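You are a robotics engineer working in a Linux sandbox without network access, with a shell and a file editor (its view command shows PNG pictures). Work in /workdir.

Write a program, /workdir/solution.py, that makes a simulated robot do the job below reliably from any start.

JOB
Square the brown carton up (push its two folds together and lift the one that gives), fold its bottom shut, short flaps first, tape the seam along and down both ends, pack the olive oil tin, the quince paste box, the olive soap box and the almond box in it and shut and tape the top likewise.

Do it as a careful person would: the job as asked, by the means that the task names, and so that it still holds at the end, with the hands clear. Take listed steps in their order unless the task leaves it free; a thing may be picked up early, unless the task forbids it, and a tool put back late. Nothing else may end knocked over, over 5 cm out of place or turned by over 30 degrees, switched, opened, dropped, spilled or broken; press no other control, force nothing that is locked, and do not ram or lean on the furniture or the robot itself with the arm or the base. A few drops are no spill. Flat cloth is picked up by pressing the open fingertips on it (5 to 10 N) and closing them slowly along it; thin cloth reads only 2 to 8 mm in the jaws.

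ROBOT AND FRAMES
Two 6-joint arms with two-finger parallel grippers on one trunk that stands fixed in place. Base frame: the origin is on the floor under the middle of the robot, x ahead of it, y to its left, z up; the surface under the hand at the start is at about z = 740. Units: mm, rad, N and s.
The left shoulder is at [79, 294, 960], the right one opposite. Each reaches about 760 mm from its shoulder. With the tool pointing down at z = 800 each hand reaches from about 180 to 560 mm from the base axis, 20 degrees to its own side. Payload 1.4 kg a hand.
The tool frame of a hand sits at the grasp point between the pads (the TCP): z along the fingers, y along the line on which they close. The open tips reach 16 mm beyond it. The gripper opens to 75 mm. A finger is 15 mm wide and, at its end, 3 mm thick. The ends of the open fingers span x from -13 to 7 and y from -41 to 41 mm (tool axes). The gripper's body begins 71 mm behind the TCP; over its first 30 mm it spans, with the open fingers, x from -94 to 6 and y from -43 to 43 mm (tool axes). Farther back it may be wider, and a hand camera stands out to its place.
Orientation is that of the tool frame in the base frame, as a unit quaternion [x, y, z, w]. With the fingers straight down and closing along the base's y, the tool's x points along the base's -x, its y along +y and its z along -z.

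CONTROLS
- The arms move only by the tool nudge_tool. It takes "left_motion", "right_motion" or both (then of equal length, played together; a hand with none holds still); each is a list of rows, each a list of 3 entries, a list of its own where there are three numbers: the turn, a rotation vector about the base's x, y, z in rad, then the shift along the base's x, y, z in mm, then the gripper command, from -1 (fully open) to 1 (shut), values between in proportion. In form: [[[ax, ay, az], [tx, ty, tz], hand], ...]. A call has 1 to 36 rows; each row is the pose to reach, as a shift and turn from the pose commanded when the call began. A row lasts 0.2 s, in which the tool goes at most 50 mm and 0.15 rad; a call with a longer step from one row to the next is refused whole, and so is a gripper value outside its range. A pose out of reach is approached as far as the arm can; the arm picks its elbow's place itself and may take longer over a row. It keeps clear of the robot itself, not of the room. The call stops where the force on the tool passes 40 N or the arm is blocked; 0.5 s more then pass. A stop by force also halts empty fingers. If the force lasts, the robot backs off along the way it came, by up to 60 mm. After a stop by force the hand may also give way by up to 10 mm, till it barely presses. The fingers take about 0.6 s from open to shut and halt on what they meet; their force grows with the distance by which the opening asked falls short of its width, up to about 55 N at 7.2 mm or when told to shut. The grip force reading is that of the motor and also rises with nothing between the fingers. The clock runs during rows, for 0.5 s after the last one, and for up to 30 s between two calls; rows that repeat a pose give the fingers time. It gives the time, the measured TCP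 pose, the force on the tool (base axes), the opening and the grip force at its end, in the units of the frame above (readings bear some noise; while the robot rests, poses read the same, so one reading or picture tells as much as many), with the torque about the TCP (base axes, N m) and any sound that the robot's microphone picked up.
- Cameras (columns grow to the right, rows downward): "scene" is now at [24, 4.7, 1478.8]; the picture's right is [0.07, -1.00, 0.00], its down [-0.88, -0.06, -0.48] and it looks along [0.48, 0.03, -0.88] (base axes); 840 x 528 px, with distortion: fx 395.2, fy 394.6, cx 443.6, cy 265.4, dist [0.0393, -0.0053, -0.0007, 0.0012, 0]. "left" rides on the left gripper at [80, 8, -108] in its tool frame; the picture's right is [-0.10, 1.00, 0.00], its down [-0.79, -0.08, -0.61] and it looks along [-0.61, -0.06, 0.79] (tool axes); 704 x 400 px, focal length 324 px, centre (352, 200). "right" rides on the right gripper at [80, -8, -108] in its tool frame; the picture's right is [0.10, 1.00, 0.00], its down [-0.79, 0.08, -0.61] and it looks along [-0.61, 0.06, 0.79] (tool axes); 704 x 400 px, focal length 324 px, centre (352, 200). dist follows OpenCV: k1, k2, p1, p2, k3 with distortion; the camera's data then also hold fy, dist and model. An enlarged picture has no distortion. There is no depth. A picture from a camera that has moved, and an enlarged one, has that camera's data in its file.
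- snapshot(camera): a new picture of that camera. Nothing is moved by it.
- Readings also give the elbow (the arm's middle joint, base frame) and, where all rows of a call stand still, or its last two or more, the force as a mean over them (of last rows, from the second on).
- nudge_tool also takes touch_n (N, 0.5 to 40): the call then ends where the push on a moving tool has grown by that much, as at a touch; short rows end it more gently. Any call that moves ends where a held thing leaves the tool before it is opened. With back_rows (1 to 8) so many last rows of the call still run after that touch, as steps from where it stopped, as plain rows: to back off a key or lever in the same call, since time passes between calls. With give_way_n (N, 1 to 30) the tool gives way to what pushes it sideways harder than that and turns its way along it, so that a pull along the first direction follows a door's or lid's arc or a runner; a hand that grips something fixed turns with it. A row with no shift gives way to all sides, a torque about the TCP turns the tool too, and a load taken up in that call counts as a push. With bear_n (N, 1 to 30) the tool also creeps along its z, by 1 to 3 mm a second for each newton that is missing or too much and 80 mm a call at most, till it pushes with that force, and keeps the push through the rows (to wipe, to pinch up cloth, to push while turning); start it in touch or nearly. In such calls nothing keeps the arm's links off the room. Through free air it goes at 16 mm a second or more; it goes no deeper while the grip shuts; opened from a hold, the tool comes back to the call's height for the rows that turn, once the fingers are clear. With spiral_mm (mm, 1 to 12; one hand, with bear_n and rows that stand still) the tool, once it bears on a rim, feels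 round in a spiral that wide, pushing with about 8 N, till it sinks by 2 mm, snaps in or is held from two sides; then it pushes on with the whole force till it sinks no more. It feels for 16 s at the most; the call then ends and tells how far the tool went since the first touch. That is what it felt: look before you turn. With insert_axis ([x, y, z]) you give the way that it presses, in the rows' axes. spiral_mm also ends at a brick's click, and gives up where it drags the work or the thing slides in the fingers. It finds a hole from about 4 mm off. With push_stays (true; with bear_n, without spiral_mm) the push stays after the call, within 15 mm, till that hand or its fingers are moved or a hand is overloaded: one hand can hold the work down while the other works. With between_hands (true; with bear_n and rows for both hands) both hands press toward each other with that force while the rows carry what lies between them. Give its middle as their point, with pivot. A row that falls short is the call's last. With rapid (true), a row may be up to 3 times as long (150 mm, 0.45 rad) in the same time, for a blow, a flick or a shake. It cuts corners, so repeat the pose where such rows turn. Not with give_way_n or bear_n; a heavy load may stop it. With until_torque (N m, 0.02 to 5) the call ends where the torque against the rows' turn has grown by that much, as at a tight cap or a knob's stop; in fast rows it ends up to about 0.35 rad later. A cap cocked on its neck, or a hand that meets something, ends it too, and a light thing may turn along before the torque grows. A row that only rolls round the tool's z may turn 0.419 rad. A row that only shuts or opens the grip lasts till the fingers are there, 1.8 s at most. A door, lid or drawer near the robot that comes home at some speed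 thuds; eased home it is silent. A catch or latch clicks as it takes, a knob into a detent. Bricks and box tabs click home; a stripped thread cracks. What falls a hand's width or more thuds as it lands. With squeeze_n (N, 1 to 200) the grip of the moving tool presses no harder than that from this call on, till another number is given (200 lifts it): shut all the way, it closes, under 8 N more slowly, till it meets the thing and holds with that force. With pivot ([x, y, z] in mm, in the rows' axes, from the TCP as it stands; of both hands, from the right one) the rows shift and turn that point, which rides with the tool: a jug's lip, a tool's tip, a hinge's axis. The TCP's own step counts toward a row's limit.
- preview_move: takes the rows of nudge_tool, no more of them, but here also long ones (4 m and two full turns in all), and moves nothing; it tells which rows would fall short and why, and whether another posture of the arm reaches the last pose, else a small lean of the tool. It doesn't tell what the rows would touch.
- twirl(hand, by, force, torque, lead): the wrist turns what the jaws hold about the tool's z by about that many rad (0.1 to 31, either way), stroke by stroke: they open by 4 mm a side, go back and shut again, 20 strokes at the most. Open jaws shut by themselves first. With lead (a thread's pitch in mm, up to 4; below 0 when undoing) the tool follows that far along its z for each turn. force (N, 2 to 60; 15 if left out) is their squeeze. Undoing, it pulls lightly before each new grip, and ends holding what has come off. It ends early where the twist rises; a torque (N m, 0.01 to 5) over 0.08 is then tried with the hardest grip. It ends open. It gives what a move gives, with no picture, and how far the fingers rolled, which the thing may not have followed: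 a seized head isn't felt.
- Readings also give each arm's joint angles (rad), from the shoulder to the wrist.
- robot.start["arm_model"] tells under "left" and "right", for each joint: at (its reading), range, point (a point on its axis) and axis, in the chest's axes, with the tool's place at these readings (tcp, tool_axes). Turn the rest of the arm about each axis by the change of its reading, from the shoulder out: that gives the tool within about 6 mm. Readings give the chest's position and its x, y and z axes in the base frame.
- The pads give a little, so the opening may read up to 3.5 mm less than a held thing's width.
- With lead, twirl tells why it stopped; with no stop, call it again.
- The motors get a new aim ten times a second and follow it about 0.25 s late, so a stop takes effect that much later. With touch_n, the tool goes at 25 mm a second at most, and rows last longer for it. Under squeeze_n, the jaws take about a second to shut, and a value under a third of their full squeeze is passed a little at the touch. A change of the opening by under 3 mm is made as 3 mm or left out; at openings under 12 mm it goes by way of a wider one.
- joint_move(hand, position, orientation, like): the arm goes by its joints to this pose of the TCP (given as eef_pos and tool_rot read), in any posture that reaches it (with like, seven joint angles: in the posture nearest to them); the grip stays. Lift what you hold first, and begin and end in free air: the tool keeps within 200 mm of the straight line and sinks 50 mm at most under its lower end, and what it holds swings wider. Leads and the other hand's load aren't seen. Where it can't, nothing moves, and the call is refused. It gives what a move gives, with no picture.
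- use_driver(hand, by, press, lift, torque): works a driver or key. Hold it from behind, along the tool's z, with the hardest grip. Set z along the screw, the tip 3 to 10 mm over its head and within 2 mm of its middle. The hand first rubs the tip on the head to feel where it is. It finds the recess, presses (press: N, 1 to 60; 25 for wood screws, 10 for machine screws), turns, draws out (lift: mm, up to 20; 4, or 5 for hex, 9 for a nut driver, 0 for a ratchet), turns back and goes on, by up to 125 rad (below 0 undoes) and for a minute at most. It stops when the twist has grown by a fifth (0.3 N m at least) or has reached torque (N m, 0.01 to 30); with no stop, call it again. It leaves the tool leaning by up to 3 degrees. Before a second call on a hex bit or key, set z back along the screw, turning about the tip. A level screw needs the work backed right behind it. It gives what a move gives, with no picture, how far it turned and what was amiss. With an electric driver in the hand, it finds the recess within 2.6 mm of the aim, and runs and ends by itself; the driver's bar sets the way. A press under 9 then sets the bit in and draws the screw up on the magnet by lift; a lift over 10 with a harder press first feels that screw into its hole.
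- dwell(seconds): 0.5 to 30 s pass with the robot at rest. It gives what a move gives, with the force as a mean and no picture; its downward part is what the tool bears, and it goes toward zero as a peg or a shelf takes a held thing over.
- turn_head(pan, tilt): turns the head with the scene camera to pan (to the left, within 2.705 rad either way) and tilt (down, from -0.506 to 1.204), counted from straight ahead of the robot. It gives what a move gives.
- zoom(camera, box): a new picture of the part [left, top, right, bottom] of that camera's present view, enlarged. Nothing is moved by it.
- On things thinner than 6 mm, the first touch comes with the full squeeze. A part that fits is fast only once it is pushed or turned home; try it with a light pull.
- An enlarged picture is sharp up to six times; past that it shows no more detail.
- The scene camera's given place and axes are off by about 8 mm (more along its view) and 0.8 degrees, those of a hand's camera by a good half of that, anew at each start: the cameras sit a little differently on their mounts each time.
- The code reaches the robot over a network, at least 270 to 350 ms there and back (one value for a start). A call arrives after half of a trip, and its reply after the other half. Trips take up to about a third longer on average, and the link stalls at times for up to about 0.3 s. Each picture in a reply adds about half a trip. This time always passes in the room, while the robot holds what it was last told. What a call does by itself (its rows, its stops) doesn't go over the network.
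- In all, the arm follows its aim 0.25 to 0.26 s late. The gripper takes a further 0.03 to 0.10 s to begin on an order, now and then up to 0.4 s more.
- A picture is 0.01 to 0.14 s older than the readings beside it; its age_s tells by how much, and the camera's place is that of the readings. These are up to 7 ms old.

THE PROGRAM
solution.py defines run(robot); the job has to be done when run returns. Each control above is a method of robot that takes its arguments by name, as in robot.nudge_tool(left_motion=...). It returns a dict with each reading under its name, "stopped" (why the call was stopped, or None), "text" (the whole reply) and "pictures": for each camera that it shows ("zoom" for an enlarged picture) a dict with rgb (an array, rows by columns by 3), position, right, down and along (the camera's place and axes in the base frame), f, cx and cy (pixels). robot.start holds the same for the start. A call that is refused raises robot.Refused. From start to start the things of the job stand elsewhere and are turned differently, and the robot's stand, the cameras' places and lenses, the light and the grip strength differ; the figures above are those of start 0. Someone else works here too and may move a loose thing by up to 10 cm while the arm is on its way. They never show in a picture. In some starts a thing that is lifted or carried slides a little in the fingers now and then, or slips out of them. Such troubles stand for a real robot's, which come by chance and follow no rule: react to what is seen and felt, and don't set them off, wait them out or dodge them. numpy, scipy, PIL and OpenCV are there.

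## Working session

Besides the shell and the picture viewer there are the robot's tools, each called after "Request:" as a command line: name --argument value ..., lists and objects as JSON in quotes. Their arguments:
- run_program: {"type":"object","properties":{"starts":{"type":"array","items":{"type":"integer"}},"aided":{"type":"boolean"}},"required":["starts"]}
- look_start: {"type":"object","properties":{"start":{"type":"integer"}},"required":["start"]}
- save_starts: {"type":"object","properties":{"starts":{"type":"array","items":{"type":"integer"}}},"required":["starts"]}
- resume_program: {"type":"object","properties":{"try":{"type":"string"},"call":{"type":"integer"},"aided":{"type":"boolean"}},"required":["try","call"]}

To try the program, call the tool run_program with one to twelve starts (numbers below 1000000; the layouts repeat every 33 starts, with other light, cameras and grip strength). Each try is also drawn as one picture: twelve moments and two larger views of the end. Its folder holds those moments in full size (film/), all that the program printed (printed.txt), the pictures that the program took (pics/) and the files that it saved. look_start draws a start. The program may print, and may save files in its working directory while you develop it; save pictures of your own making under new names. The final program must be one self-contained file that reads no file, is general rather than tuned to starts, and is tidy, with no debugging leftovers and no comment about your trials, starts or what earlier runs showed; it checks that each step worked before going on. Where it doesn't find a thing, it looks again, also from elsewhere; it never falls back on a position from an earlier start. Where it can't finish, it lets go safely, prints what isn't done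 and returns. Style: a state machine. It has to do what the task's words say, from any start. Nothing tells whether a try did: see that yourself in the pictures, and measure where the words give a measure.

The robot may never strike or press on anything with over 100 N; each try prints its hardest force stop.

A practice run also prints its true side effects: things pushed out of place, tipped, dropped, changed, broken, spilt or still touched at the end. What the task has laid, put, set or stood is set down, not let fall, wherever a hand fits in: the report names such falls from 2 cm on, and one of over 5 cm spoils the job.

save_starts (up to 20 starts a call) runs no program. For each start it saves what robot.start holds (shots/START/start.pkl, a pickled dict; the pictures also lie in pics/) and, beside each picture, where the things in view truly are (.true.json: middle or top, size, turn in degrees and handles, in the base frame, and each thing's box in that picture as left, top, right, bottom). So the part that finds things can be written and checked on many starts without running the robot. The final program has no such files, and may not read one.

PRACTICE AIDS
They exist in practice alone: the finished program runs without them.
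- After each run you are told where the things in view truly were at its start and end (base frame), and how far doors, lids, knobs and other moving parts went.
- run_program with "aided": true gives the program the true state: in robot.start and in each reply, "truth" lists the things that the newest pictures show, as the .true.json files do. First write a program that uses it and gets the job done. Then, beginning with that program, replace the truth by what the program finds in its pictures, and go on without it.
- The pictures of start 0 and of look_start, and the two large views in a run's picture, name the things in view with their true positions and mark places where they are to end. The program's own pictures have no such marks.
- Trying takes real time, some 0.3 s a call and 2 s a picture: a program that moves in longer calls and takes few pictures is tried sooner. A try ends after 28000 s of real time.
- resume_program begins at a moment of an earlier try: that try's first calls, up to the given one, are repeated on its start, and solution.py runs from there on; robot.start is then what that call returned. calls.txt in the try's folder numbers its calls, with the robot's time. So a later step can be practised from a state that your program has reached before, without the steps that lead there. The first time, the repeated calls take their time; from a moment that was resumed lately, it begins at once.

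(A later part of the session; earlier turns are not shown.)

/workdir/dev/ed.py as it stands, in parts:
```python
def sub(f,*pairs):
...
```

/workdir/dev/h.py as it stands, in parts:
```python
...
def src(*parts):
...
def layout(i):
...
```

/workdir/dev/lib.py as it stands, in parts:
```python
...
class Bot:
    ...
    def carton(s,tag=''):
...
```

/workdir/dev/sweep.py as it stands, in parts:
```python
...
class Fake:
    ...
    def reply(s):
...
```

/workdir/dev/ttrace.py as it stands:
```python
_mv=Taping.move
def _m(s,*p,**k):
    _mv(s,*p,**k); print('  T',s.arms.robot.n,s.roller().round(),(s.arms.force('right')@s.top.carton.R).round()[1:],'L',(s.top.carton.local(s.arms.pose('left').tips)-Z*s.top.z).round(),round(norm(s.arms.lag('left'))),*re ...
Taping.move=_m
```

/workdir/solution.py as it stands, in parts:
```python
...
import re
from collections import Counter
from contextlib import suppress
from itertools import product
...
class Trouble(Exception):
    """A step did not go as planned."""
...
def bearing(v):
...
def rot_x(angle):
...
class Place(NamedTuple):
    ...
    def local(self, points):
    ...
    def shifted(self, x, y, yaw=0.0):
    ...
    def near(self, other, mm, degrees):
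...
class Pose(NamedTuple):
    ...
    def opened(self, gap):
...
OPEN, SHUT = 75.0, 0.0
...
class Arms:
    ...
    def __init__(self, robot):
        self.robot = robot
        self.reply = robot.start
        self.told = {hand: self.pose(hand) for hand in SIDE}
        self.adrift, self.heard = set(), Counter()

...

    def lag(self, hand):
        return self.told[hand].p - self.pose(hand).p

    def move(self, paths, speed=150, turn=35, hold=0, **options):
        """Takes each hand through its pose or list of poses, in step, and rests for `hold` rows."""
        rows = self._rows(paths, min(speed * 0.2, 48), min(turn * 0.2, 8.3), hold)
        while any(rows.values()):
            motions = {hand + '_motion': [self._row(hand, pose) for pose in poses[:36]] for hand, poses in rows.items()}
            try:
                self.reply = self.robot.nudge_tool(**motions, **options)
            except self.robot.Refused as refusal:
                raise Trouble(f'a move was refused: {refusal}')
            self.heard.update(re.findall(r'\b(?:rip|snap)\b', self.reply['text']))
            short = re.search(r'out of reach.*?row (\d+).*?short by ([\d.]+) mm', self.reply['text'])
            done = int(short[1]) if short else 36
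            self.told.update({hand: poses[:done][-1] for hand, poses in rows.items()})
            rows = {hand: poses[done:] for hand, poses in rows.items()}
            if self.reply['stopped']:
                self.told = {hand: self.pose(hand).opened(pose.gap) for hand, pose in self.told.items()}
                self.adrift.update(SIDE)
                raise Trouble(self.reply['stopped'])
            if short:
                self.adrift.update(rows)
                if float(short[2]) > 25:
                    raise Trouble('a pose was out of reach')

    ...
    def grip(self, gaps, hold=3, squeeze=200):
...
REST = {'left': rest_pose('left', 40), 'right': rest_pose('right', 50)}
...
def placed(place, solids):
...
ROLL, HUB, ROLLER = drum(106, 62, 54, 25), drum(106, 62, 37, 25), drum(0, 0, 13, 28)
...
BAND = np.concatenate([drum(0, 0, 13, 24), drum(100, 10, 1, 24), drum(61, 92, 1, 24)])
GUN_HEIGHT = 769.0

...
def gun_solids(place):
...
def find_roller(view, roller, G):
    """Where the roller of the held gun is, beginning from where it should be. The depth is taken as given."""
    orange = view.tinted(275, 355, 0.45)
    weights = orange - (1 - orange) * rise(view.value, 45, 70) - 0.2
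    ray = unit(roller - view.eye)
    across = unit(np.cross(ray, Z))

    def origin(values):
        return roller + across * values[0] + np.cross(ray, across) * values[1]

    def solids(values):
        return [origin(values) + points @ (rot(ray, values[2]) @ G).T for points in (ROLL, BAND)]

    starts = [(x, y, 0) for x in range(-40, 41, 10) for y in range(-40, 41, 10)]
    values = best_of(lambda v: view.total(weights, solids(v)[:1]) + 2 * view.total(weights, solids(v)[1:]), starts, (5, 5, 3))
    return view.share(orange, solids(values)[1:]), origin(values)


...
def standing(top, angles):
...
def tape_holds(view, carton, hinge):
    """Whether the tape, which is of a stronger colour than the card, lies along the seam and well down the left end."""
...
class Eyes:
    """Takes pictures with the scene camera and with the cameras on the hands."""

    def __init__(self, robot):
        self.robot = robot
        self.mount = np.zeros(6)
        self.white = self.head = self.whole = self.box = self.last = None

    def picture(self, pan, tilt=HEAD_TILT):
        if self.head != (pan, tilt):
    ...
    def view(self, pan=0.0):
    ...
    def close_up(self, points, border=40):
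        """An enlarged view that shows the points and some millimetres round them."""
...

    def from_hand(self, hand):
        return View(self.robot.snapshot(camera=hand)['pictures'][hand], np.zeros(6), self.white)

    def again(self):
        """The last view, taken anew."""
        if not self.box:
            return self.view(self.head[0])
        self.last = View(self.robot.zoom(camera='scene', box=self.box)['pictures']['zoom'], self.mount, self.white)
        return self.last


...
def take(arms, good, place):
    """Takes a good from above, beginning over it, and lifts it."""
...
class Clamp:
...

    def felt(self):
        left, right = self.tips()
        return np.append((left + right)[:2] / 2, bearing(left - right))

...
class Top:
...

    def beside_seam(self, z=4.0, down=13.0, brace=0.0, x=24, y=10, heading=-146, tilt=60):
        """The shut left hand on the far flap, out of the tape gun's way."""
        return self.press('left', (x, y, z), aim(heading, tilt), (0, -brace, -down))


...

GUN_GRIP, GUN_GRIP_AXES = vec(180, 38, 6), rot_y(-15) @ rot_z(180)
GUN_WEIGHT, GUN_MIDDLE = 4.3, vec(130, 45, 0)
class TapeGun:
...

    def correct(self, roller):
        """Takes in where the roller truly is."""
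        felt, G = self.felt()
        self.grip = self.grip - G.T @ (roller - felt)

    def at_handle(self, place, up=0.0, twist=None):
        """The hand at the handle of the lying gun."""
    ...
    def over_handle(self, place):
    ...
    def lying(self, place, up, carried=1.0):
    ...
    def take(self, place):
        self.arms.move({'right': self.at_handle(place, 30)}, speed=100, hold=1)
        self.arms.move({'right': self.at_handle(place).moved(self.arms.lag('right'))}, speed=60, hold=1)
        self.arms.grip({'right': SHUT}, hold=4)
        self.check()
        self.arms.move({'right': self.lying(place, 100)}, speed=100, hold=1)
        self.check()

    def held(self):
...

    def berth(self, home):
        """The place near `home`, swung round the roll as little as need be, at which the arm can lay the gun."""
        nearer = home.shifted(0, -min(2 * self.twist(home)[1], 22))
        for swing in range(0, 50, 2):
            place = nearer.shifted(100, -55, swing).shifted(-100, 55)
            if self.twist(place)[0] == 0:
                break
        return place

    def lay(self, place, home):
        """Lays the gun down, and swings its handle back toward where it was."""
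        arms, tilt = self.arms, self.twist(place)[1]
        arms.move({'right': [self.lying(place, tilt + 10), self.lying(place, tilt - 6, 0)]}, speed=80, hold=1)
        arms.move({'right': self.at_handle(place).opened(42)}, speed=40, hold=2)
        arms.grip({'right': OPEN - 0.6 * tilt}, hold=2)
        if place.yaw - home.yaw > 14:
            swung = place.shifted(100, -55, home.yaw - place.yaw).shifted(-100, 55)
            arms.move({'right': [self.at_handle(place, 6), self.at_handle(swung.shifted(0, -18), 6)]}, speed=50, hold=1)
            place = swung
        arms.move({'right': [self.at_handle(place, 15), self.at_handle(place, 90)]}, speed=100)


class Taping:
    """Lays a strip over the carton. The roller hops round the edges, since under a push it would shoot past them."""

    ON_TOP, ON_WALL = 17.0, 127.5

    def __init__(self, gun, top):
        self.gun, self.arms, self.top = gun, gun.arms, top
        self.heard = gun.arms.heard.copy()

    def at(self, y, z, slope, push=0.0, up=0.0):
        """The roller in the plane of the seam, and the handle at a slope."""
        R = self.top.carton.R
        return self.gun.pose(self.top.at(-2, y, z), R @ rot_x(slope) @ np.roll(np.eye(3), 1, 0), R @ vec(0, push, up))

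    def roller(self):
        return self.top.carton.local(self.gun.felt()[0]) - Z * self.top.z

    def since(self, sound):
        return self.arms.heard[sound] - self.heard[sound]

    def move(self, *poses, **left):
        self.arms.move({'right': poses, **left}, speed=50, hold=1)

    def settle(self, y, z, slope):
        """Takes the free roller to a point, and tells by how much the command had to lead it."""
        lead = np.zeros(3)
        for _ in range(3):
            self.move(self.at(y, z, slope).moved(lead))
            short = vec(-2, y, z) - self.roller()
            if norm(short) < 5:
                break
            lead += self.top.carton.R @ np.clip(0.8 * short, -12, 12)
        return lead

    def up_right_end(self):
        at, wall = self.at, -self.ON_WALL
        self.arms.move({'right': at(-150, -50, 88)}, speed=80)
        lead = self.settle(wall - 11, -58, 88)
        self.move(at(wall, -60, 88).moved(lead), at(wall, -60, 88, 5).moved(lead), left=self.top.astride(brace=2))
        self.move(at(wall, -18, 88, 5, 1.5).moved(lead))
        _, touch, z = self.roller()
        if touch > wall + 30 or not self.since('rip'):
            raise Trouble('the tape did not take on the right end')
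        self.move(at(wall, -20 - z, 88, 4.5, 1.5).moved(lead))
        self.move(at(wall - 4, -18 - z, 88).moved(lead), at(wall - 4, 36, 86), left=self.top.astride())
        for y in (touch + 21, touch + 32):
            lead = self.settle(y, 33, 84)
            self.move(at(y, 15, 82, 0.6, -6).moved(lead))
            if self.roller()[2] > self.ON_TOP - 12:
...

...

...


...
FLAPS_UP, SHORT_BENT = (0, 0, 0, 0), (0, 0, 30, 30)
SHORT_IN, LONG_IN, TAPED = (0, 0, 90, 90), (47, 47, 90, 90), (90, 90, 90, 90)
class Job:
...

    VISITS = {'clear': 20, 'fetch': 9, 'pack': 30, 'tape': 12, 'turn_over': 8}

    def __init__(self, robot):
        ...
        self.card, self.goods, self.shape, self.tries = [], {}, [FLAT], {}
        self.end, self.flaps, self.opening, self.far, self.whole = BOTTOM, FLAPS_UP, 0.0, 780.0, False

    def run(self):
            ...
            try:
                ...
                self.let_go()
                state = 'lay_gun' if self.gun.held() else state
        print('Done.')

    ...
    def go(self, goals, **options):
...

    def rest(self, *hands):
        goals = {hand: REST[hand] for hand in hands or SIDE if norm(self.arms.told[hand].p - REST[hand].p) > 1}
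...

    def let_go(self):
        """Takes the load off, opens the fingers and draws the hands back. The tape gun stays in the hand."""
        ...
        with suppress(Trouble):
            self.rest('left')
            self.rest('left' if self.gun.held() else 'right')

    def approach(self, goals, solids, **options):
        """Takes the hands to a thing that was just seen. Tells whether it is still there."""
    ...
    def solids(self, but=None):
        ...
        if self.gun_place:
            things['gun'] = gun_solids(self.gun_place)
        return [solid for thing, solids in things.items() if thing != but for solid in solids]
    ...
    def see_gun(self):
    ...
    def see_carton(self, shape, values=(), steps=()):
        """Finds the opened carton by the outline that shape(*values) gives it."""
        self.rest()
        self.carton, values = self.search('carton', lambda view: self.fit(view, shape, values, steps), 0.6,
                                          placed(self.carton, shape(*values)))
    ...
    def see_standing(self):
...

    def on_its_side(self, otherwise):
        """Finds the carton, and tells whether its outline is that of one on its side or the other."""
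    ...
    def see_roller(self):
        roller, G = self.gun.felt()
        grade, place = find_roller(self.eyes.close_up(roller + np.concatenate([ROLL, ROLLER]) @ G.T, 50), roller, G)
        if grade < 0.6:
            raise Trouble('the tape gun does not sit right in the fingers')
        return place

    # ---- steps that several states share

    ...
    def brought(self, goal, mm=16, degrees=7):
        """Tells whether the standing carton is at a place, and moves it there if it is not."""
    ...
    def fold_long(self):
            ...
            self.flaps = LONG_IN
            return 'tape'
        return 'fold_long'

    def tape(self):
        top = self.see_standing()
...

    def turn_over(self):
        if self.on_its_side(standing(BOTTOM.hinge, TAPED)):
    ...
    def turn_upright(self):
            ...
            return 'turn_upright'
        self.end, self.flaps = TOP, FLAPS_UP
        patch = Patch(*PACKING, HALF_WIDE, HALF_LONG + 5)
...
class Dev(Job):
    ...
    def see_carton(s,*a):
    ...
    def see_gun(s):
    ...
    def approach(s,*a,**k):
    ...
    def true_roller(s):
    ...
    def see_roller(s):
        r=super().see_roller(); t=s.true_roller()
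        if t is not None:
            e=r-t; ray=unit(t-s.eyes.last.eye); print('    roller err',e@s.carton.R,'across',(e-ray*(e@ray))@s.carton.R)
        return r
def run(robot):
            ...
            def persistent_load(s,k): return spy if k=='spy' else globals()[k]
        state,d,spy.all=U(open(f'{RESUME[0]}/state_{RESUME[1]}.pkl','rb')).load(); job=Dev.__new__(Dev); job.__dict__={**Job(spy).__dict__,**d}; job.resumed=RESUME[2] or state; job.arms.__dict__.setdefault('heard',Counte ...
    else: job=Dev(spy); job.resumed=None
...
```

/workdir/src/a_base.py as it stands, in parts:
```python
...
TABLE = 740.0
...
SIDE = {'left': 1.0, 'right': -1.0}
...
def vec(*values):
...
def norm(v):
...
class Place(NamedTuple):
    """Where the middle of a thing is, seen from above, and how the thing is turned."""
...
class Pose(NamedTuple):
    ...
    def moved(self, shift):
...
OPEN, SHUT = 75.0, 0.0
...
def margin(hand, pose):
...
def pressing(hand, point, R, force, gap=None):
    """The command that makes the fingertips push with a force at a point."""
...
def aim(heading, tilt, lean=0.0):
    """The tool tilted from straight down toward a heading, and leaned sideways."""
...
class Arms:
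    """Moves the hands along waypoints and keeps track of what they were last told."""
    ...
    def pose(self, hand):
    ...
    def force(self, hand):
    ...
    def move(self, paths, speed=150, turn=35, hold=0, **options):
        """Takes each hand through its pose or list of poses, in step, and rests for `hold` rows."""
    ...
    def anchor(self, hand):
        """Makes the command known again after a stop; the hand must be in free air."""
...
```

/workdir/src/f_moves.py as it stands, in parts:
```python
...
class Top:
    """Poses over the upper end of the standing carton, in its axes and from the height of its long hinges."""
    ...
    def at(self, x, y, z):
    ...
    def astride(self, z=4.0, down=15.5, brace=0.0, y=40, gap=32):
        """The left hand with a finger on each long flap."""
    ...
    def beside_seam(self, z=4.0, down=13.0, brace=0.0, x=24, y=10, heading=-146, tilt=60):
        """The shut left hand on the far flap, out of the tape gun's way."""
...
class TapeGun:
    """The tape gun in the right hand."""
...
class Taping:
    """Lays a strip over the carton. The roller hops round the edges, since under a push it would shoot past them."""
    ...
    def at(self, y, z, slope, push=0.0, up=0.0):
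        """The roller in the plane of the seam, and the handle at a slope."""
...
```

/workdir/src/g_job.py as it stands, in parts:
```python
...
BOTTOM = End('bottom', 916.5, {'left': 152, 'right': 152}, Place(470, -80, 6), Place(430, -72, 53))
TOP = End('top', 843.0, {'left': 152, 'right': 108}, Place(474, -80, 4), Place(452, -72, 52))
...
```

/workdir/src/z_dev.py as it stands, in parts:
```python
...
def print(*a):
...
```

View /workdir/m.png

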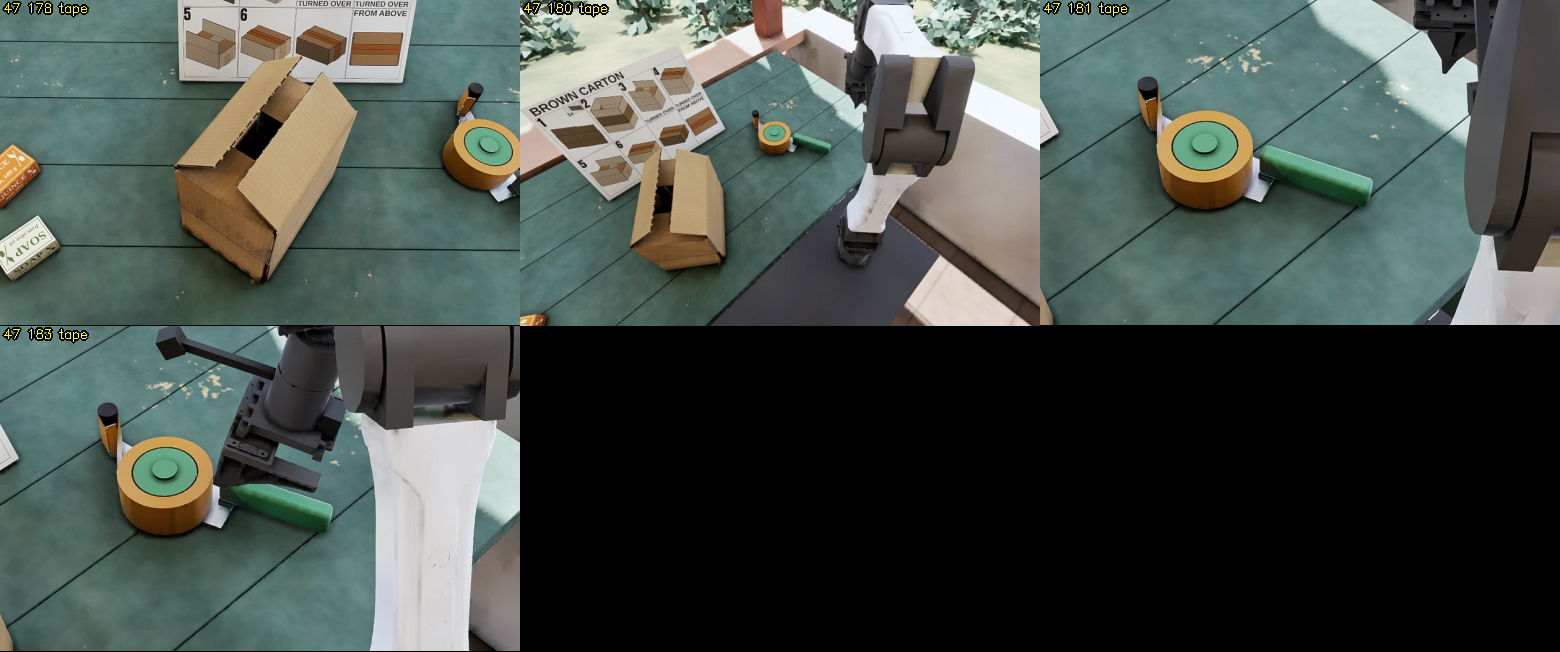

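```bash
cd /workdir && tail -14 runs/124_start42/log.txt | cut -c1-300; grep -h 'out of reach' runs/124*/log.txt | sed 's/out of reach, approached as far as the arm can//' | cut -c1-150 | head -30; cat dev/ed.py; cat > dev/t_k.py <<'E'
from h import *
src('a_base','b_pic','c_find','d_eyes','e_plan','f_moves','g_job')
class A: heard=Counter()
g=TapeGun(A())
for end in (BOTTOM,TOP):
  for d in ((0,0,0),(20,-20,0),(-20,20,0),(20,20,0),(-20,-20,0),(0,0,8),(0,0,-8)):
    top=Top(Place(*(vec(*end.taping)+d)),end.hinge); t=Taping(g,top)
    def m(p,h='right'): return round(margin(h,p))
    print(end.name,d,[m(t.at(*a)) for a in ((-185,65,86),(-140,-58,88),(-127,-58,88,6),(-127,0,88,6),(140,-9,34),(127,-55,35,-6.5),(127,-60,48,-6.5),(127,-60,56,-6.5),(155,45,55))],[m(p,'left') for p in (top.astride(100,0),top.astride(),top.beside_seam(),top.beside_seam(45,0,0,100,30,-148,62))],[round(norm(a.p-b.p)) for a,b in ((top.astride(),top.astride(down=0)),(top.beside_seam(brace=-2),top.beside_seam(down=0)))])
E
cd dev && python3 t_k.py
```

```text
    carton [470. -88.  51.] err [ 0.8 -2.4  0.2] g0.97 [84.6] t90  
[525 t1370] tape
    carton [470. -88.  51.] err [ 1.1 -2.4  0.2] g0.97  t90  
   >> 527 left hand out of reach, approached as far as the arm can: row 24 (row 24: the arm would meet the robot's body; short by 22.0 mm and 0.052 rad)
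   >> 528 left hand out of reach, approached as far as the arm can: row 1 (row 1: the arm would meet the robot's body; short by 33.0 mm and 0.07 rad)
tape: a pose was out of reach
[533 t1393] tape
    carton [470. -88.  51.] err [ 1.5 -3.1  0.1] g0.97  t90  
   >> 535 left hand out of reach, approached as far as the arm can: row 24 (row 24: the arm would meet the robot's body; short by 23.0 mm and 0.052 rad)
   >> 536 left hand out of reach, approached as far as the arm can: row 1 (row 1: the arm would meet the robot's body; short by 33.0 mm and 0.07 rad)
tape: a pose was out of reach
          ^^^^^^^^^^^^^^^^^^^^^^^^^^^^
ValueError: troubles

   >> 527 left hand : row 24 (row 24: the arm would meet the robot's body; short by 22.0 mm and 0.052 rad)
   >> 528 left hand : row 1 (row 1: the arm would meet the robot's body; short by 33.0 mm and 0.07 rad)
tape: a pose was out of reach
   >> 535 left hand : row 24 (row 24: the arm would meet the robot's body; short by 23.0 mm and 0.052 rad)
   >> 536 left hand : row 1 (row 1: the arm would meet the robot's body; short by 33.0 mm and 0.07 rad)
tape: a pose was out of reach
   >> 238 left hand : row 4 (row 4: the arm would meet the other arm; short by 23.0 mm and 0.07 rad) right hand out of reach, approached as far as the
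   >> 251 right hand : row 36 (row 36: the arm can't take that pose from this posture; short by 19.0 mm and 0.07 rad) heard: snap
   >> 252 right hand : row 1 (row 1: the arm can't take that pose from this posture; short by 10.0 mm and 0.035 rad)
def sub(f,*pairs):
    p=f'/workdir/src/{f}.py'; s=open(p).read()
    for a,b in zip(pairs[::2],pairs[1::2]):
        if isinstance(a,tuple):
            i=s.index(a[0]); j=s.index(a[1],i) if a[1] else len(s); s=s[:i]+b+s[j:]
        else:
            assert a in s,(f,a); s=s.replace(a,b)
    open(p,'w').write(s)
bottom (0, 0, 0) [36, 38, 33, 33, 40, 36, 36, 37, 55] [24, 40, 44, 29] [86, 94]
bottom (20, -20, 0) [30, 36, 30, 30, 40, 32, 33, 35, 58] [18, 36, 44, 29] [90, 99]
bottom (-20, 20, 0) [39, 41, 35, 35, 37, 33, 40, 40, 50] [28, 43, 44, 28] [83, 90]
bottom (20, 20, 0) [33, 41, 35, 35, 44, 40, 41, 42, 58] [25, 40, 43, 27] [86, 91]
bottom (-20, -20, 0) [34, 36, 30, 30, 37, 31, 32, 33, 52] [24, 39, 46, 30] [86, 97]
bottom (0, 0, 8) [18, 32, 26, 26, 34, 25, 28, 30, 53] [22, 38, 49, 33] [85, 103]
bottom (0, 0, -8) [43, 45, 40, 40, 35, 30, 38, 45, 47] [25, 40, 41, 17] [87, 87]
top (0, 0, 0) [37, 39, 33, 33, 34, 25, 30, 30, 47] [41, 53, 43, 28] [94, 98]
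top (20, -20, 0) [35, 37, 31, 31, 32, 22, 27, 28, 45] [36, 49, 43, 28] [98, 103]
top (-20, 20, 0) [39, 42, 36, 36, 37, 29, 34, 32, 50] [44, 57, 43, 27] [89, 93]
top (20, 20, 0) [39, 41, 36, 36, 35, 27, 35, 36, 52] [41, 53, 42, 27] [94, 96]
top (-20, -20, 0) [34, 37, 31, 31, 33, 25, 25, 24, 43] [41, 53, 44, 29] [93, 101]
top (0, 0, 8) [31, 32, 27, 27, 26, 17, 21, 22, 39] [40, 52, 47, 32] [92, 106]
top (0, 0, -8) [44, 46, 41, 41, 37, 33, 41, 39, 50] [41, 53, 40, 22] [94, 91]
```

```bash
cd /workdir && cat src/a_base.py > solution.py && cat >> solution.py <<'E'
np.set_printoptions(suppress=True,precision=1)
def run(robot):
    a=Arms(robot)
    P={'left':vec(400,330,TABLE),'right':vec(400,-330,TABLE)}
    def p(h,up,f=0): return pressing(h,P[h]+Z*up,aim(0,25),-Z*f,SHUT)
    def show(t): print(t,*[(h,a.pose(h).tips,a.force(h)) for h in SIDE],'|',[l for l in a.reply['text'].split('\n') if 'stopped' in l])
    a.move({h:p(h,60) for h in SIDE},hold=1); a.move({h:p(h,0,10) for h in SIDE},speed=60,hold=2); show('press')
    try: a.move({'left':a.told['left'].moved(-Z*110)},speed=60,hold=2)
    except Trouble: pass
    show('stop')
    a.move({h:a.told[h].moved(Z*20) for h in SIDE},speed=60,hold=2); show('up20')
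    a.move({h:a.told[h].moved(Z*80) for h in SIDE},speed=60,hold=2); show('up100')
    for h in SIDE: a.told[h]=p(h,80); a.anchor(h)
    a.move({h:p(h,0,10) for h in SIDE},speed=60,hold=2); show('press')
    try: a.move({'left':a.told['left'].moved(-Z*110),'right':a.told['right']},speed=60,hold=2)
    except Trouble: pass
    show('stop')
    a.move({h:a.told[h].moved(Z*20) for h in SIDE},speed=60,hold=2); show('up20')
    a.move({h:a.told[h].moved(Z*80) for h in SIDE},speed=60,hold=2); show('up100')
E
python3 -c "
import sys; sys.path.insert(0,'dev')
from h import *
for i in (0,1,2,3,5,8): print(i,[(n[:5],np.round(t['centre'][:2])) for n,t in layout(i).items() if 'centre' in t and 250<t['centre'][0]<700 and -700<t['centre'][1]<450 and 'flap' not in n])"
```

```text
0 [('brown', array([ 480., -108.])), ('olive', array([370., 119.])), ('quinc', array([375., 277.])), ('olive', array([511., 151.])), ('almon', array([498., 296.])), ('brown', array([485., -73.])), ('brown', array([ 461., -257.]))]
1 [('brown', array([ 496., -195.])), ('olive', array([690.,  -1.])), ('quinc', array([633., 166.])), ('olive', array([511., 106.])), ('almon', array([580.,   0.])), ('brown', array([ 488., -161.])), ('brown', array([ 531., -340.]))]
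2 [('brown', array([ 550., -276.])), ('olive', array([391., -94.])), ('quinc', array([549.,  97.])), ('olive', array([603., -84.])), ('almon', array([680.,  38.])), ('brown', array([ 456., -393.])), ('brown', array([ 572., -249.]))]
3 [('brown', array([448., -93.])), ('olive', array([487., 156.])), ('quinc', array([422., 323.])), ('olive', array([668., 104.])), ('almon', array([673., 267.])), ('brown', array([433., -61.])), ('brown', array([ 511., -229.]))]
5 [('olive', array([428.,  35.])), ('quinc', array([406., 204.])), ('olive', array([597.,  14.])), ('almon', array([547., 192.])), ('brown', array([ 444., -327.])), ('brown', array([ 532., -164.]))]
8 [('brown', array([ 430., -135.])), ('olive', array([454.,  86.])), ('quinc', array([375., 231.])), ('olive', array([620.,  61.])), ('almon', array([635., 278.])), ('brown', array([ 433., -100.])), ('brown', array([ 415., -284.]))]
```

Request:
run_program --starts '[1]' --aided true

```text
start 1: the program ran to its end; ended at 22 s after 11 calls; force stops 2, the hardest at 52 N; side effects: none; picture: runs/125_start1/film.png
truly, at the start (base frame, mm): brown carton middle [496.0, -195.0, 742.0], turned -76.0 degrees; olive oil tin middle [690.0, -1.0, 759.0], turned -112.0 degrees; brown carton inside top [453.0, -205.0, 818.0], turned -76.0 degrees; quince paste box middle [633.0, 166.0, 756.0], turned 180.0 degrees; olive soap box middle [511.0, 106.0, 755.0], turned 140.0 degrees; almond box middle [580.0, 0.0, 759.0], turned -174.0 degrees; brown carton left bottom flap middle [405.0, -181.0, 748.0], turned to 0.0 degrees (shut 90.0, open 0.0); brown carton front bottom flap middle [410.0, -216.0, 742.0], turned to 0.0 degrees (shut 90.0, open 0.0); brown carton back bottom flap middle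 [445.0, -361.0, 751.0], turned to 0.0 degrees (shut 90.0, open 0.0); brown carton left wall middle [488.0, -161.0, 748.0], turned to 2.0 degrees (shut 90.0, open 0.0); brown carton back wall middle [531.0, -340.0, 751.0], turned to 178.0 degrees (shut 90.0, open 0.0); brown carton left top flap middle [571.0, -141.0, 748.0], turned to 0.0 degrees (shut 90.0, open 0.0); brown carton front top flap middle [583.0, -174.0, 742.0], turned to 0.0 degrees (shut 90.0, open 0.0); brown carton back top flap middle [618.0, -320.0, 751.0], turned to 0.0 degrees (shut 90.0, open 0.0); spindle block middle [500.0, 688.0, 755.0], turned -90.0 degrees
truly, at the end (base frame, mm): brown carton middle [496.0, -195.0, 742.0], turned -76.0 degrees; olive oil tin middle [690.0, -1.0, 759.0], turned -112.0 degrees; brown carton inside top [453.0, -205.0, 818.0], turned -76.0 degrees; quince paste box middle [633.0, 166.0, 756.0], turned 180.0 degrees; olive soap box middle [511.0, 106.0, 755.0], turned 140.0 degrees; almond box middle [580.0, 0.0, 759.0], turned -174.0 degrees; brown carton back bottom flap middle [445.0, -361.0, 751.0], turned to 0.0 degrees (shut 90.0, open 0.0); brown carton right bottom flap middle [457.0, -395.0, 744.0], turned to -0.0 degrees (shut 90.0, open 0.0); brown carton front bottom flap middle [410.0, -216.0, 742.0], turned to 0.0 degrees (shut 90.0, open 0.0); brown carton left bottom flap middle [405.0, -181.0, 748.0], turned to 0.0 degrees (shut 90.0, open 0.0); brown carton back wall middle [531.0, -340.0, 751.0], turned to 178.0 degrees (shut 90.0, open 0.0); brown carton left wall middle [488.0, -161.0, 748.0], turned to 2.0 degrees (shut 90.0, open 0.0); brown carton back top flap middle [618.0, -320.0, 751.0], turned to 0.0 degrees (shut 90.0, open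 0.0); brown carton front top flap middle [583.0, -174.0, 742.0], turned to 0.0 degrees (shut 90.0, open 0.0); brown carton left top flap middle [571.0, -141.0, 748.0], turned to 0.0 degrees (shut 90.0, open 0.0); spindle block middle [500.0, 688.0, 755.0], turned -90.0 degrees
truly, parts that move: brown carton left bottom flap turns from 90 (shut) to 0 (open) degrees: 0 at the start, 0 to 0 on the way, 0 at the end; brown carton front bottom flap turns from 90 (shut) to 0 (open) degrees: 0 at the start, 0 to 0 on the way, 0 at the end; brown carton back bottom flap turns from 90 (shut) to 0 (open) degrees: 0 at the start, 0 to 0 on the way, 0 at the end; brown carton left wall turns from 90 (shut) to 0 (open) degrees: 2 at the start, 2 to 2 on the way, 2 at the end; brown carton back wall turns from 90 (shut) to 0 (open) degrees: 178 at the start, 178 to 178 on the way, 178 at the end; brown carton left top flap turns from 90 (shut) to 0 (open) degrees: 0 at the start, 0 to 0 on the way, 0 at the end; brown carton front top flap turns from 90 (shut) to 0 (open) degrees: 0 at the start, 0 to 0 on the way, 0 at the end; brown carton back top flap turns from 90 (shut) to 0 (open) degrees: 0 at the start, 0 to 0 on the way, 0 at the end
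press ('left', array([373.1, 328.3, 742.7]), array([-7.8, -0.8, 24.5])) ('right', array([ 374.4, -327. ,  741.8]), array([-5.3, -0.3, 20.6])) | []
stop ('left', array([368.6, 329.7, 744.1]), array([-0.1, -0.8,  8.5])) ('right', array([ 373.2, -326.6,  743.8]), array([ 0.7, -0.5,  1.7])) | ['stopped in row 3 (left hand): the force on the tool passed its limit at 52 N (the readings are from after the stop); the commanded pose is now the measured one']
up20 ('left', array([368.1, 330.2, 755.3]), array([ 1.1,  0.3, -1.3])) ('right', array([ 370.8, -326.4,  756.7]), array([-0.6,  0.2, -1.2])) | []
up100 ('left', array([368.6, 329.8, 834.7]), array([ 0. ,  0.4, -0.9])) ('right', array([ 371.6, -326.9,  837.1]), array([-0.4,  0.3, -1.7])) | []
press ('left', array([372.9, 328.5, 742.5]), array([-6.2, -0.2, 24.6])) ('right', array([ 372.2, -326.6,  741.4]), array([-5.1,  0.6, 21.8])) | []
stop ('left', array([368.2, 329.1, 744.1]), array([-0.8, -1. ,  8.3])) ('right', array([ 370.8, -326.6,  743.7]), array([ 0.8, -0.1,  1.5])) | ['stopped in row 3 (left hand): the force on the tool passed its limit at 47 N (the readings are from after the stop); the commanded pose is now the measured one']
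up20 ('left', array([366.5, 328.9, 754. ]), array([ 0.5,  0.1, -1. ])) ('right', array([ 368.9, -325.9,  756.8]), array([-0.1,  0.1, -1.7])) | []
up100 ('left', array([367. , 328.9, 833.3]), array([ 0.8,  0.1, -1.8])) ('right', array([ 369.3, -326.1,  836.8]), array([ 0.6, -0.6, -0.6])) | []
```

```bash
cd /workdir && cat > dev/x.py <<'E'
from ed import sub
sub('a_base',"from collections import Counter\n","",
 "self.adrift, self.heard = set(), Counter()","self.adrift, self.sounds = set(), set()",
 "self.heard.update(re","self.sounds.update(re",
 "    def lag(self, hand):",'''    def heard(self):
        """The sounds of the tape since this was last asked."""
        sounds, self.sounds = self.sounds, set()
        return sounds

    def lag(self, hand):''')
sub('f_moves',"vec(180, 38, 6)","vec(187, 38, 5)",
 ("    def felt(self):\n        \"\"\"The roller's place","    def correct("),'''    def over(self, top, y, z, slope, push=0.0, up=0.0):
        """The roller in the plane of the seam, and the handle at a slope."""
        R = top.carton.R
        return self.pose(top.at(-2, y, z), R @ rot_x(slope) @ np.roll(np.eye(3), 1, 0), R @ vec(0, push, up))

    def felt(self):
        """The roller's place and the gun's axes by the arm's readings."""
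        pose = self.arms.pose('right')
        G = pose.R @ GUN_GRIP_AXES.T
        return pose.p - G @ self.grip, G

    def solids(self):
        roller, G = self.felt()
        return [roller + points @ G.T for points in (ROLL, BAND)]

''',
 "        self.arms.move({'right': self.at_handle(place, 30)}, speed=100, hold=1)\n","        self.arms.move({'right': self.at_handle(place, 30)}, speed=100, hold=1)\n",
 "    def berth(self, home):",'''    def unbend(self):
        """Forgets the corrections, except for how far the handle has slid through the fingers."""
        self.grip = GUN_GRIP + X * np.clip(self.grip[0] - GUN_GRIP[0] - 5, 0, 70)

    def berth(self, home):''',
 "        arms.move({'right': [self.at_handle(place, 15), self.at_handle(place, 90)]}, speed=100)\n","        arms.move({'right': [self.at_handle(place, 15), self.at_handle(place, 90)]}, speed=100)\n        self.grip = GUN_GRIP\n",
 ("class Taping:",None),'''class Taping:
    """Lays a strip over the carton. The roller hops round the edges, since under a push it would shoot past them."""

    ON_TOP, ON_WALL = 17.0, 127.5

    def __init__(self, gun, top, eye, push):
        self.gun, self.arms, self.top, self.push = gun, gun.arms, top, push
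        self.sight = gun.felt()[0] - eye

    def run(self):
        """Tells whether the strip went from end to end in one piece."""
        self.hold_flaps()
        self.arms.heard()
        try:
            self.up_right_end(self.feel_right_end())
            self.onto_flaps()
            self.along_seam()
            return self.down_left_end()
        finally:
            self.leave()

    def at(self, *place):
        return self.gun.over(self.top, *place)

    def roller(self):
        return self.top.carton.local(self.gun.felt()[0]) - Z * self.top.z

    def move(self, *poses, **left):
        self.arms.move({'right': poses, **left}, speed=50, hold=1)

    def settle(self, y, z, slope):
        """Takes the free roller to a point, and tells by how much the command had to lead it."""
        lead = np.zeros(3)
        for _ in range(3):
            self.move(self.at(y, z, slope).moved(lead))
            short = vec(-2, y, z) - self.roller()
            if norm(short) < 5:
                break
            lead += self.top.carton.R @ np.clip(0.8 * short, -12, 12)
        return lead

    def hold_flaps(self):
        steps = [self.top.astride(z, down, gap=OPEN) for z, down in ((50, 0), (8, 6), (4, 14))]
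        self.arms.move({'left': steps}, speed=80, hold=1)
        self.arms.move({'left': self.top.astride()}, hold=3)

    def feel_right_end(self):
        """Touches the wall, which tells where along the line of sight the roller is."""
        at, wall = self.at, -self.ON_WALL
        self.arms.move({'right': [at(-158, 20, 86), at(-152, -40, 88)]}, speed=80)
        lead = self.settle(wall - 14, -48, 88) * (0.5, 0.5, 1)
        self.move(at(wall, -48, 88).moved(lead), at(wall, -48, 88, 3.5).moved(lead), left=self.top.astride(brace=2))
        beyond = np.clip(self.roller()[1] - wall - 4, -12, 28)
        self.gun.correct(self.gun.felt()[0] - self.sight / (self.sight @ self.top.carton.R)[1] * beyond)
        return lead

    def up_right_end(self, lead):
        at, wall, push = self.at, -self.ON_WALL, self.push
        self.move(at(wall, -56, 88, 3.5).moved(lead), at(wall, -56, 88, push).moved(lead))
        self.move(at(wall, -26, 88, push, 1.5).moved(lead))
        _, y, z = self.roller()
        if y > wall + 50 or 'rip' not in self.arms.heard():
            raise Trouble('the tape did not take on the right end')
        self.move(at(wall, -30 - z, 88, push - 0.5, 1.5).moved(lead))
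        self.top = Top(self.top.carton.shifted(0, max(0, self.roller()[1] - wall - 8)), self.top.z)
        self.move(at(wall - 4, -28 - z, 88).moved(lead), at(wall - 4, 34, 86), left=self.top.astride())

    def onto_flaps(self):
        for y in (-99, -88):
            lead = self.settle(y, 31, 84)
            self.move(self.at(y, 14, 82, 0.6, -6.5).moved(lead))
            if self.roller()[2] > self.ON_TOP - 14:
                break
        else:
            raise Trouble('the roller did not get onto the flaps')
        self.move(self.at(-65, 14, 80, 1, -9))
        if 'snap' in self.arms.heard():
            raise Trouble('the tape tore at the right edge')

    def along_seam(self):
        """Rolls on while the left hand makes way."""
        at, top = self.at, self.top
        way = [top.astride(down=0), top.astride(20, 0, y=85), top.astride(40, 0, y=115),
               top.beside_seam(45, 0, 90, 70, -140), top.beside_seam(45, 0, 100, 30, -148, 62)]
        self.arms.move({'right': at(-65, 14, 80, 1, -11), 'left': way}, speed=120, hold=1)
        self.move(at(10, 14, 60, 1.5, -11), at(70, 14, 46, 2, -11))
        self.gun.correct(self.gun.felt()[0] + Z * np.clip(self.ON_TOP - self.roller()[2], -15, 15))
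        self.arms.move({'left': [top.beside_seam(35, 0, 40), top.beside_seam(10, 0), top.beside_seam()]}, speed=100, hold=1)
        self.move(at(95, 15, 40, 1, -7), at(110, 15, 38, 1, -5), at(122, 14, 35, 0, -2))

    def down_left_end(self):
        """Presses the tape down the wall and tilts the gun till its blade cuts."""
        at, wall = self.at, self.ON_WALL + 4
        self.move(at(wall + 13, 12, 34))
        lead = self.settle(wall + 10, -9, 34) * (0.5, 0.5, 1)
        whole = 'snap' not in self.arms.heard()
        for push in self.push + np.arange(3):
            self.move(at(wall, -9, 34, -push).moved(lead))
            if sounds := self.arms.heard():
                break
        self.move(at(wall, -30, 35, -push, -1.5).moved(lead))
        whole &= sounds == {'rip'} and 'snap' not in self.arms.heard()
        self.move(at(wall, -58, 36, -push, -1).moved(lead))
        self.arms.heard()
        for slope in (46, 52, 58):
            self.move(at(wall, -60, slope, -push).moved(lead))
            if 'snap' in self.arms.heard():
                return whole
        self.move(at(150, -56, 52), at(160, 0, 52), at(155, 55, 55))
        return whole

    def leave(self):
        """Lifts the gun and the left hand off the carton, from wherever they are."""
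        arms, (_, y, z) = self.arms, self.roller()
        slope = bearing((self.gun.felt()[1][:, 0] @ self.top.carton.R)[1:])
        if y < 0:
            y -= 25
            arms.move({'right': [self.at(y, z, slope), self.at(y - 15, 75, 86)]}, speed=80, hold=1)
        elif z < 0:
            y = max(y + 10, 150)
            self.move(self.at(y, z, slope))
        left = arms.pose('left').opened(None)
        arms.move({'left': [left.moved(Z * 15), left.moved(self.top.carton.R @ (65 * (y > 0), 0, 60))]}, speed=100)
        if y > 0:
            arms.move({'right': [self.at(y + 10, max(z, 40), 70), self.at(100, 100, 80), self.at(-100, 100, 85)]}, speed=120)
''',
 "def beside_seam(self, z=4.0, down=13.0, brace=0.0, x=24,","def beside_seam(self, z=4.0, down=13.0, x=24,",
 "aim(heading, tilt), (0, -brace, -down))","aim(heading, tilt), -Z * down)")
sub('c_find',"starts = [(x, y, 0) for x in range(-40, 41, 10) for y in range(-40, 41, 10)]","starts = [(x, y, 0) for x in range(-50, 51, 10) for y in range(-50, 51, 10)]")
sub('d_eyes',("    def from_hand","    def again"),"","Takes pictures with the scene camera and with the cameras on the hands.","Takes pictures with the scene camera.")
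sub('g_job',"self.whole = BOTTOM, FLAPS_UP, 0.0, 780.0, False","self.strips = BOTTOM, FLAPS_UP, 0.0, 780.0, 0\n        self.whole = self.sealed = False",
 "'tape': 12,","'take_gun': 16,",
 "                state = 'lay_gun' if self.gun.held() else state\n","",
 ("    def rest(self, *hands):","    def let_go"),'''    def rest(self):
        """Takes the hands out of the view. With the tape gun, the right one waits beyond the carton's right end."""
        poses = dict(REST)
        if self.gun.held():
            poses['right'] = self.gun.over(Top(self.end.taping, self.end.hinge), -185, 65, 86)
        goals = {hand: pose for hand, pose in poses.items() if norm(self.arms.told[hand].p - pose.p) > 1}
        if goals:
            self.go(goals, turn=29 if self.gun.held() else 41)
        for hand in goals:
            self.arms.anchor(hand)

''',
 "            self.rest('left')\n            self.rest('left' if self.gun.held() else 'right')\n","            self.rest()\n",
 "            things['gun'] = gun_solids(self.gun_place)","            things['gun'] = self.gun.solids() if self.gun.held() else gun_solids(self.gun_place)",
 "find_roller(self.eyes.close_up(roller + np.concatenate([ROLL, ROLLER]) @ G.T, 50), roller, G)","find_roller(self.eyes.close_up(np.concatenate(self.gun.solids()), 60), roller, G)",
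 ("        if grade < 0.6:\n            raise Trouble('the tape gun does not sit","    # ---- steps"),"        return place if grade > 0.6 else None\n\n",
 "            return 'tape'\n        return 'fold_long'","            return 'take_gun'\n        return 'fold_long'",
 ("    def tape(self):","    def turn_over"),'''    def take_gun(self):
        if self.gun.held():
            return 'lay_gun' if self.sealed else 'tape'
        self.see_standing()
        if self.sealed or (self.end is TOP and self.flaps == TAPED) or self.brought(self.end.taping, 20, 8):
            self.see_gun()
            if self.approach({'right': self.gun.over_handle(self.gun_place)}, gun_solids(self.gun_place)[:1]):
                self.gun.take(self.gun_place)
        return 'take_gun'

    def tape(self):
        self.rest()
        if not self.gun.held() or (roller := self.see_roller()) is None:
            return 'lay_gun'
        self.gun.correct(roller)
        eye = self.eyes.last.eye
        self.see_long_flaps()
        if not self.carton.near(self.end.taping, 45, 13):
            return 'lay_gun'
        top = Top(self.carton, self.end.hinge)
        if not self.approach({'left': top.astride(100, 0, gap=OPEN)}, placed(self.carton, self.shape[:1])):
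            return 'tape'
        self.strips += 1
        self.whole = Taping(self.gun, top, eye, min(5.3 + 0.7 * self.strips, 7.5)).run()
        return 'check_tape'

    def check_tape(self):
        self.see_long_flaps()
        holds = self.flaps == TAPED and tape_holds(self.eyes.last, self.carton, self.end.hinge)
        self.sealed = holds and (self.whole or self.strips >= 4)
        return 'lay_gun' if self.sealed else 'tape'

    def lay_gun(self):
        if self.gun.held():
            self.gun.unbend()
            berth = self.gun.berth(self.gun_home)
            self.go({'right': self.gun.lying(berth, 100)}, turn=29)
            self.gun.lay(berth, self.gun_home)
        self.rest()
        self.see_gun()
        if not (self.sealed and self.gun_place.shifted(*GUN_CENTRE).near(self.gun_home.shifted(*GUN_CENTRE), 40, 25)):
            return 'take_gun'
        return 'turn_over' if self.end is BOTTOM else None

''',
 "    def on_its_side(",'''    def see_long_flaps(self):
        angle, = self.see_carton(lambda angle: standing(self.end.hinge, (angle, angle, 90, 90)), [70], [12])
        self.flaps = TAPED if angle > 72 else LONG_IN

    def on_its_side(''',
 "self.end, self.flaps = TOP, FLAPS_UP","self.end, self.flaps, self.strips, self.sealed = TOP, FLAPS_UP, 0, False")
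sub('c_find',"GUN_HEIGHT = 769.0","GUN_HEIGHT, GUN_CENTRE = 769.0, (141, -51)")
sub('z_dev',"job.arms.__dict__.setdefault('heard',Counter());","job.arms.__dict__.pop('heard',0); job.arms.sounds=set(); job.gun.grip=job.gun.grip if job.gun.held() else GUN_GRIP;",
 "        if t is not None:\n","        if r is None: print('    no roller')\n        elif t is not None:\n")
E
cd dev && python3 x.py && cd .. && cat > dev/tstep.py <<'E'
_u=Taping.up_right_end
def _up(s,lead):
    at,wall,push=s.at,-s.ON_WALL,s.push; j=s.arms.robot.job
    s.move(at(wall,-72,88,3.5).moved(lead),at(wall,-72,88,push).moved(lead))
    for z in range(-66,-25,6): s.move(at(wall,z,88,push,1.5).moved(lead))
    j.eyes.again(); j.true_roller(); _u(s,lead)
Taping.up_right_end=_up
E
TR=2 ./dv turn_over 124_start43 146 take_gun && cat dev/ttrace.py dev/tstep.py >> solution.py
```

```text
(no output)
```

Request:
resume_program --try "124_start43" --call 146 --aided true

```text
start 43: the program ran to its end; ended at 543 s after 74 calls; force stops 0; side effects: none; picture: runs/126_start43/film.png
truly, at the start (base frame, mm): brown carton middle [434.0, -272.0, 742.0], turned -72.0 degrees; olive oil tin middle [327.0, -34.0, 759.0], turned 110.0 degrees; brown carton inside top [391.0, -285.0, 818.0], turned -72.0 degrees; quince paste box middle [420.0, 84.0, 756.0], turned -177.0 degrees; olive soap box middle [444.0, -45.0, 755.0], turned -142.0 degrees; almond box middle [645.0, 124.0, 759.0], turned -169.0 degrees; brown carton left bottom flap middle [342.0, -264.0, 748.0], turned to 0.0 degrees (shut 90.0, open 0.0); brown carton front bottom flap middle [349.0, -299.0, 742.0], turned to 0.0 degrees (shut 90.0, open 0.0); brown carton left wall middle [423.0, -238.0, 748.0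], turned to 2.0 degrees (shut 90.0, open 0.0); brown carton back bottom flap middle [395.0, -442.0, 751.0], turned to 0.0 degrees (shut 90.0, open 0.0); brown carton left top flap middle [504.0, -212.0, 748.0], turned to 0.0 degrees (shut 90.0, open 0.0); brown carton back wall middle [480.0, -414.0, 751.0], turned to 178.0 degrees (shut 90.0, open 0.0); brown carton front top flap middle [518.0, -244.0, 742.0], turned to 0.0 degrees (shut 90.0, open 0.0); brown carton back top flap middle [564.0, -387.0, 751.0], turned to 0.0 degrees (shut 90.0, open 0.0); spindle block middle [400.0, 738.0, 755.0], turned -90.0 degrees
truly, at the end (base frame, mm): brown carton middle [397.0, -139.0, 866.0], turned -35.0 degrees; olive oil tin middle [341.0, 253.0, 759.0], turned 87.0 degrees; brown carton inside top [442.0, -76.0, 911.0], turned -35.0 degrees; quince paste box middle [438.0, 299.0, 756.0], turned -92.0 degrees; olive soap box middle [697.0, 262.0, 755.0], turned -105.0 degrees; almond box middle [557.0, 291.0, 759.0], turned -154.0 degrees; spindle block middle [400.0, 738.0, 755.0], turned -90.0 degrees; steel press disc middle [560.0, 746.0, 806.0], turned 0.0 degrees; green tape gun middle [564.0, -619.0, 769.0], turned 14.0 degrees; woven press mat middle [560.0, 798.0, 806.0], turned 0.0 degrees
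truly, parts that move: brown carton left bottom flap turns from 90 (shut) to 0 (open) degrees: 0 at the start, -1.8 to 162.7 on the way, 94.8 at the end; brown carton front bottom flap turns from 90 (shut) to 0 (open) degrees: 0 at the start, -4.2 to 90.5 on the way, 90.4 at the end; brown carton left wall turns from 90 (shut) to 0 (open) degrees: 2 at the start, 2 to 135 on the way, 87.4 at the end; brown carton back bottom flap turns from 90 (shut) to 0 (open) degrees: 0 at the start, -4.5 to 90.4 on the way, 90.4 at the end; brown carton left top flap turns from 90 (shut) to 0 (open) degrees: 0 at the start, 0 to 1.4 on the way, 1.3 at the end; brown carton back wall turns from 90 (shut) to 0 (open) degrees: 178 at the start, 45 to 178 on the way, 92.6 at the end; brown carton front top flap turns from 90 (shut) to 0 (open) degrees: 0 at the start, -1.8 to 4.8 on the way, 0.3 at the end; brown carton back top flap turns from 90 (shut) to 0 (open) degrees: 0 at the start, 0 to 4 on the way, 1 at the end
```

```bash
cd /workdir && cat > tl <<'E'
#!/bin/bash
# tl run [n]: taping log
for d in /workdir/runs/$1*; do echo "== $(basename $d)"; grep -v -E 'heard: [a-z, ]*$' $d/log.txt | tail -${2:-60} | cut -c1-170 | sed 's/  */ /g; s/\. / /g; s/\.\]/]/g; s/\[ /[/g'; done
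E
chmod +x tl; ./tl 126
```

```text
== 126_start43
[146 t0] survey
[146 t0] take_gun
 carton [432 -67 52] err [2 -2.8 0.6] g0.88 t90 
 gun [565 -630 0] err [0 -0.8 0 ] g0.69 tilt0 
[157 t399] take_gun
[157 t399] tape
 roller off [3.5 -6.4 0 ] slope 85 tilt 91
 roller err [-4.5 3.4 2.8] across [-3.2 -0.4 -0.8]
 carton [432 -67 52] err [2 -2.4 0.6] g0.89 [51.2] t90 bbf=46 bw=93 fbf=49 lbf=95 rbf=92 rtf=0 
 T 170 [-6 -139 -55] [-4 -4] L [-5 42 8] 88
 T 171 [-4 -141 -51] [0 -6] L [-5 42 8] 88
 T 172 [-1 -120 -46] [-5 -4] L [-5 40 9] 80
 T 173 [-2 -120 -69] [-6 -4] L [-5 40 9] 80
 T 174 [-2 -120 -66] [-6 -7] L [-5 40 9] 80
 T 175 [-2 -120 -61] [-5 -6] L [-5 40 9] 80
 T 176 [-1 -120 -55] [-5 -7] L [-5 40 9] 80
 T 177 [-1 -120 -49] [-5 -6] L [-5 40 9] 80
 T 178 [-2 -120 -41] [-5 -7] L [-5 40 9] 80 rip
 T 179 [-2 -120 -34] [-5 -6] L [-5 40 9] 80 rip
 T 180 [-2 -120 -28] [-3 -7] L [-5 40 9] 80
 roller off [1.4 -6.6 1.4] slope 86 tilt 91
 T 182 [-3 -120 -48] [-6 -3] L [-5 40 9] 80 rip
 T 183 [-1 -120 -25] [-4 -6] L [-5 40 9] 79 rip
 T 184 [-1 -121 -5] [-5 -6] L [-5 40 9] 79 rip
 T 185 [-3 -131 25] [-1 -6] L [-5 42 8] 89
 T 186 [-3 -99 27] [-2 -2] L [-5 42 8] 89
 T 187 [-4 -92 13] [-4 5] L [-5 42 8] 89 rip
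 T 188 [-3 -67 12] [-2 6] L [-6 42 8] 89 rip
 T 190 [3 84 10] [-2 8] L [100 31 47] 3 rip rip rip rip
 T 192 [-3 119 18] [-1 -1] L [24 8 9] 91 rip
 T 193 [-2 144 12] [-2 -6] L [24 8 9] 91
 T 194 [-1 143 -4] [0 -2] L [24 8 9] 91
 T 195 [-2 142 -8] [0 -3] L [23 8 9] 91
 T 196 [-11 119 -7] [7 -4] L [24 8 9] 91 rip
 T 197 [-12 119 -30] [5 -3] L [23 8 9] 91 rip
 T 198 [-11 119 -56] [4 -2] L [23 8 9] 91 rip
 T 199 [-8 118 -60] [5 -5] L [23 8 9] 91
 T 200 [-11 111 -61] [5 -5] L [23 8 9] 91
 T 201 [-2 112 -51] [6 -4] L [23 8 9] 91
 T 202 [-1 155 50] [1 -6] L [23 8 9] 91 snap
[204 t505] check_tape
 carton [441 -76 55] err [4.1 -3 0.1] g0.94 [94] t90 bbf=90 bw=93 fbf=90 lbf=95 rbf=92 rtf=0 rw=87 
[206 t511] lay_gun
 gun [564 -619 14] err [0.1 -0.3 0.5] g0.69 tilt0 
[217 t539] turn_over
 Place(x=np.float64(440.9933126681252), y=np.float64(-76.17103820303433), yaw=55.0) 
Done.
```

```bash
cd /workdir && ./sh 126 2 760 157-206
```

```text
(no output)
```

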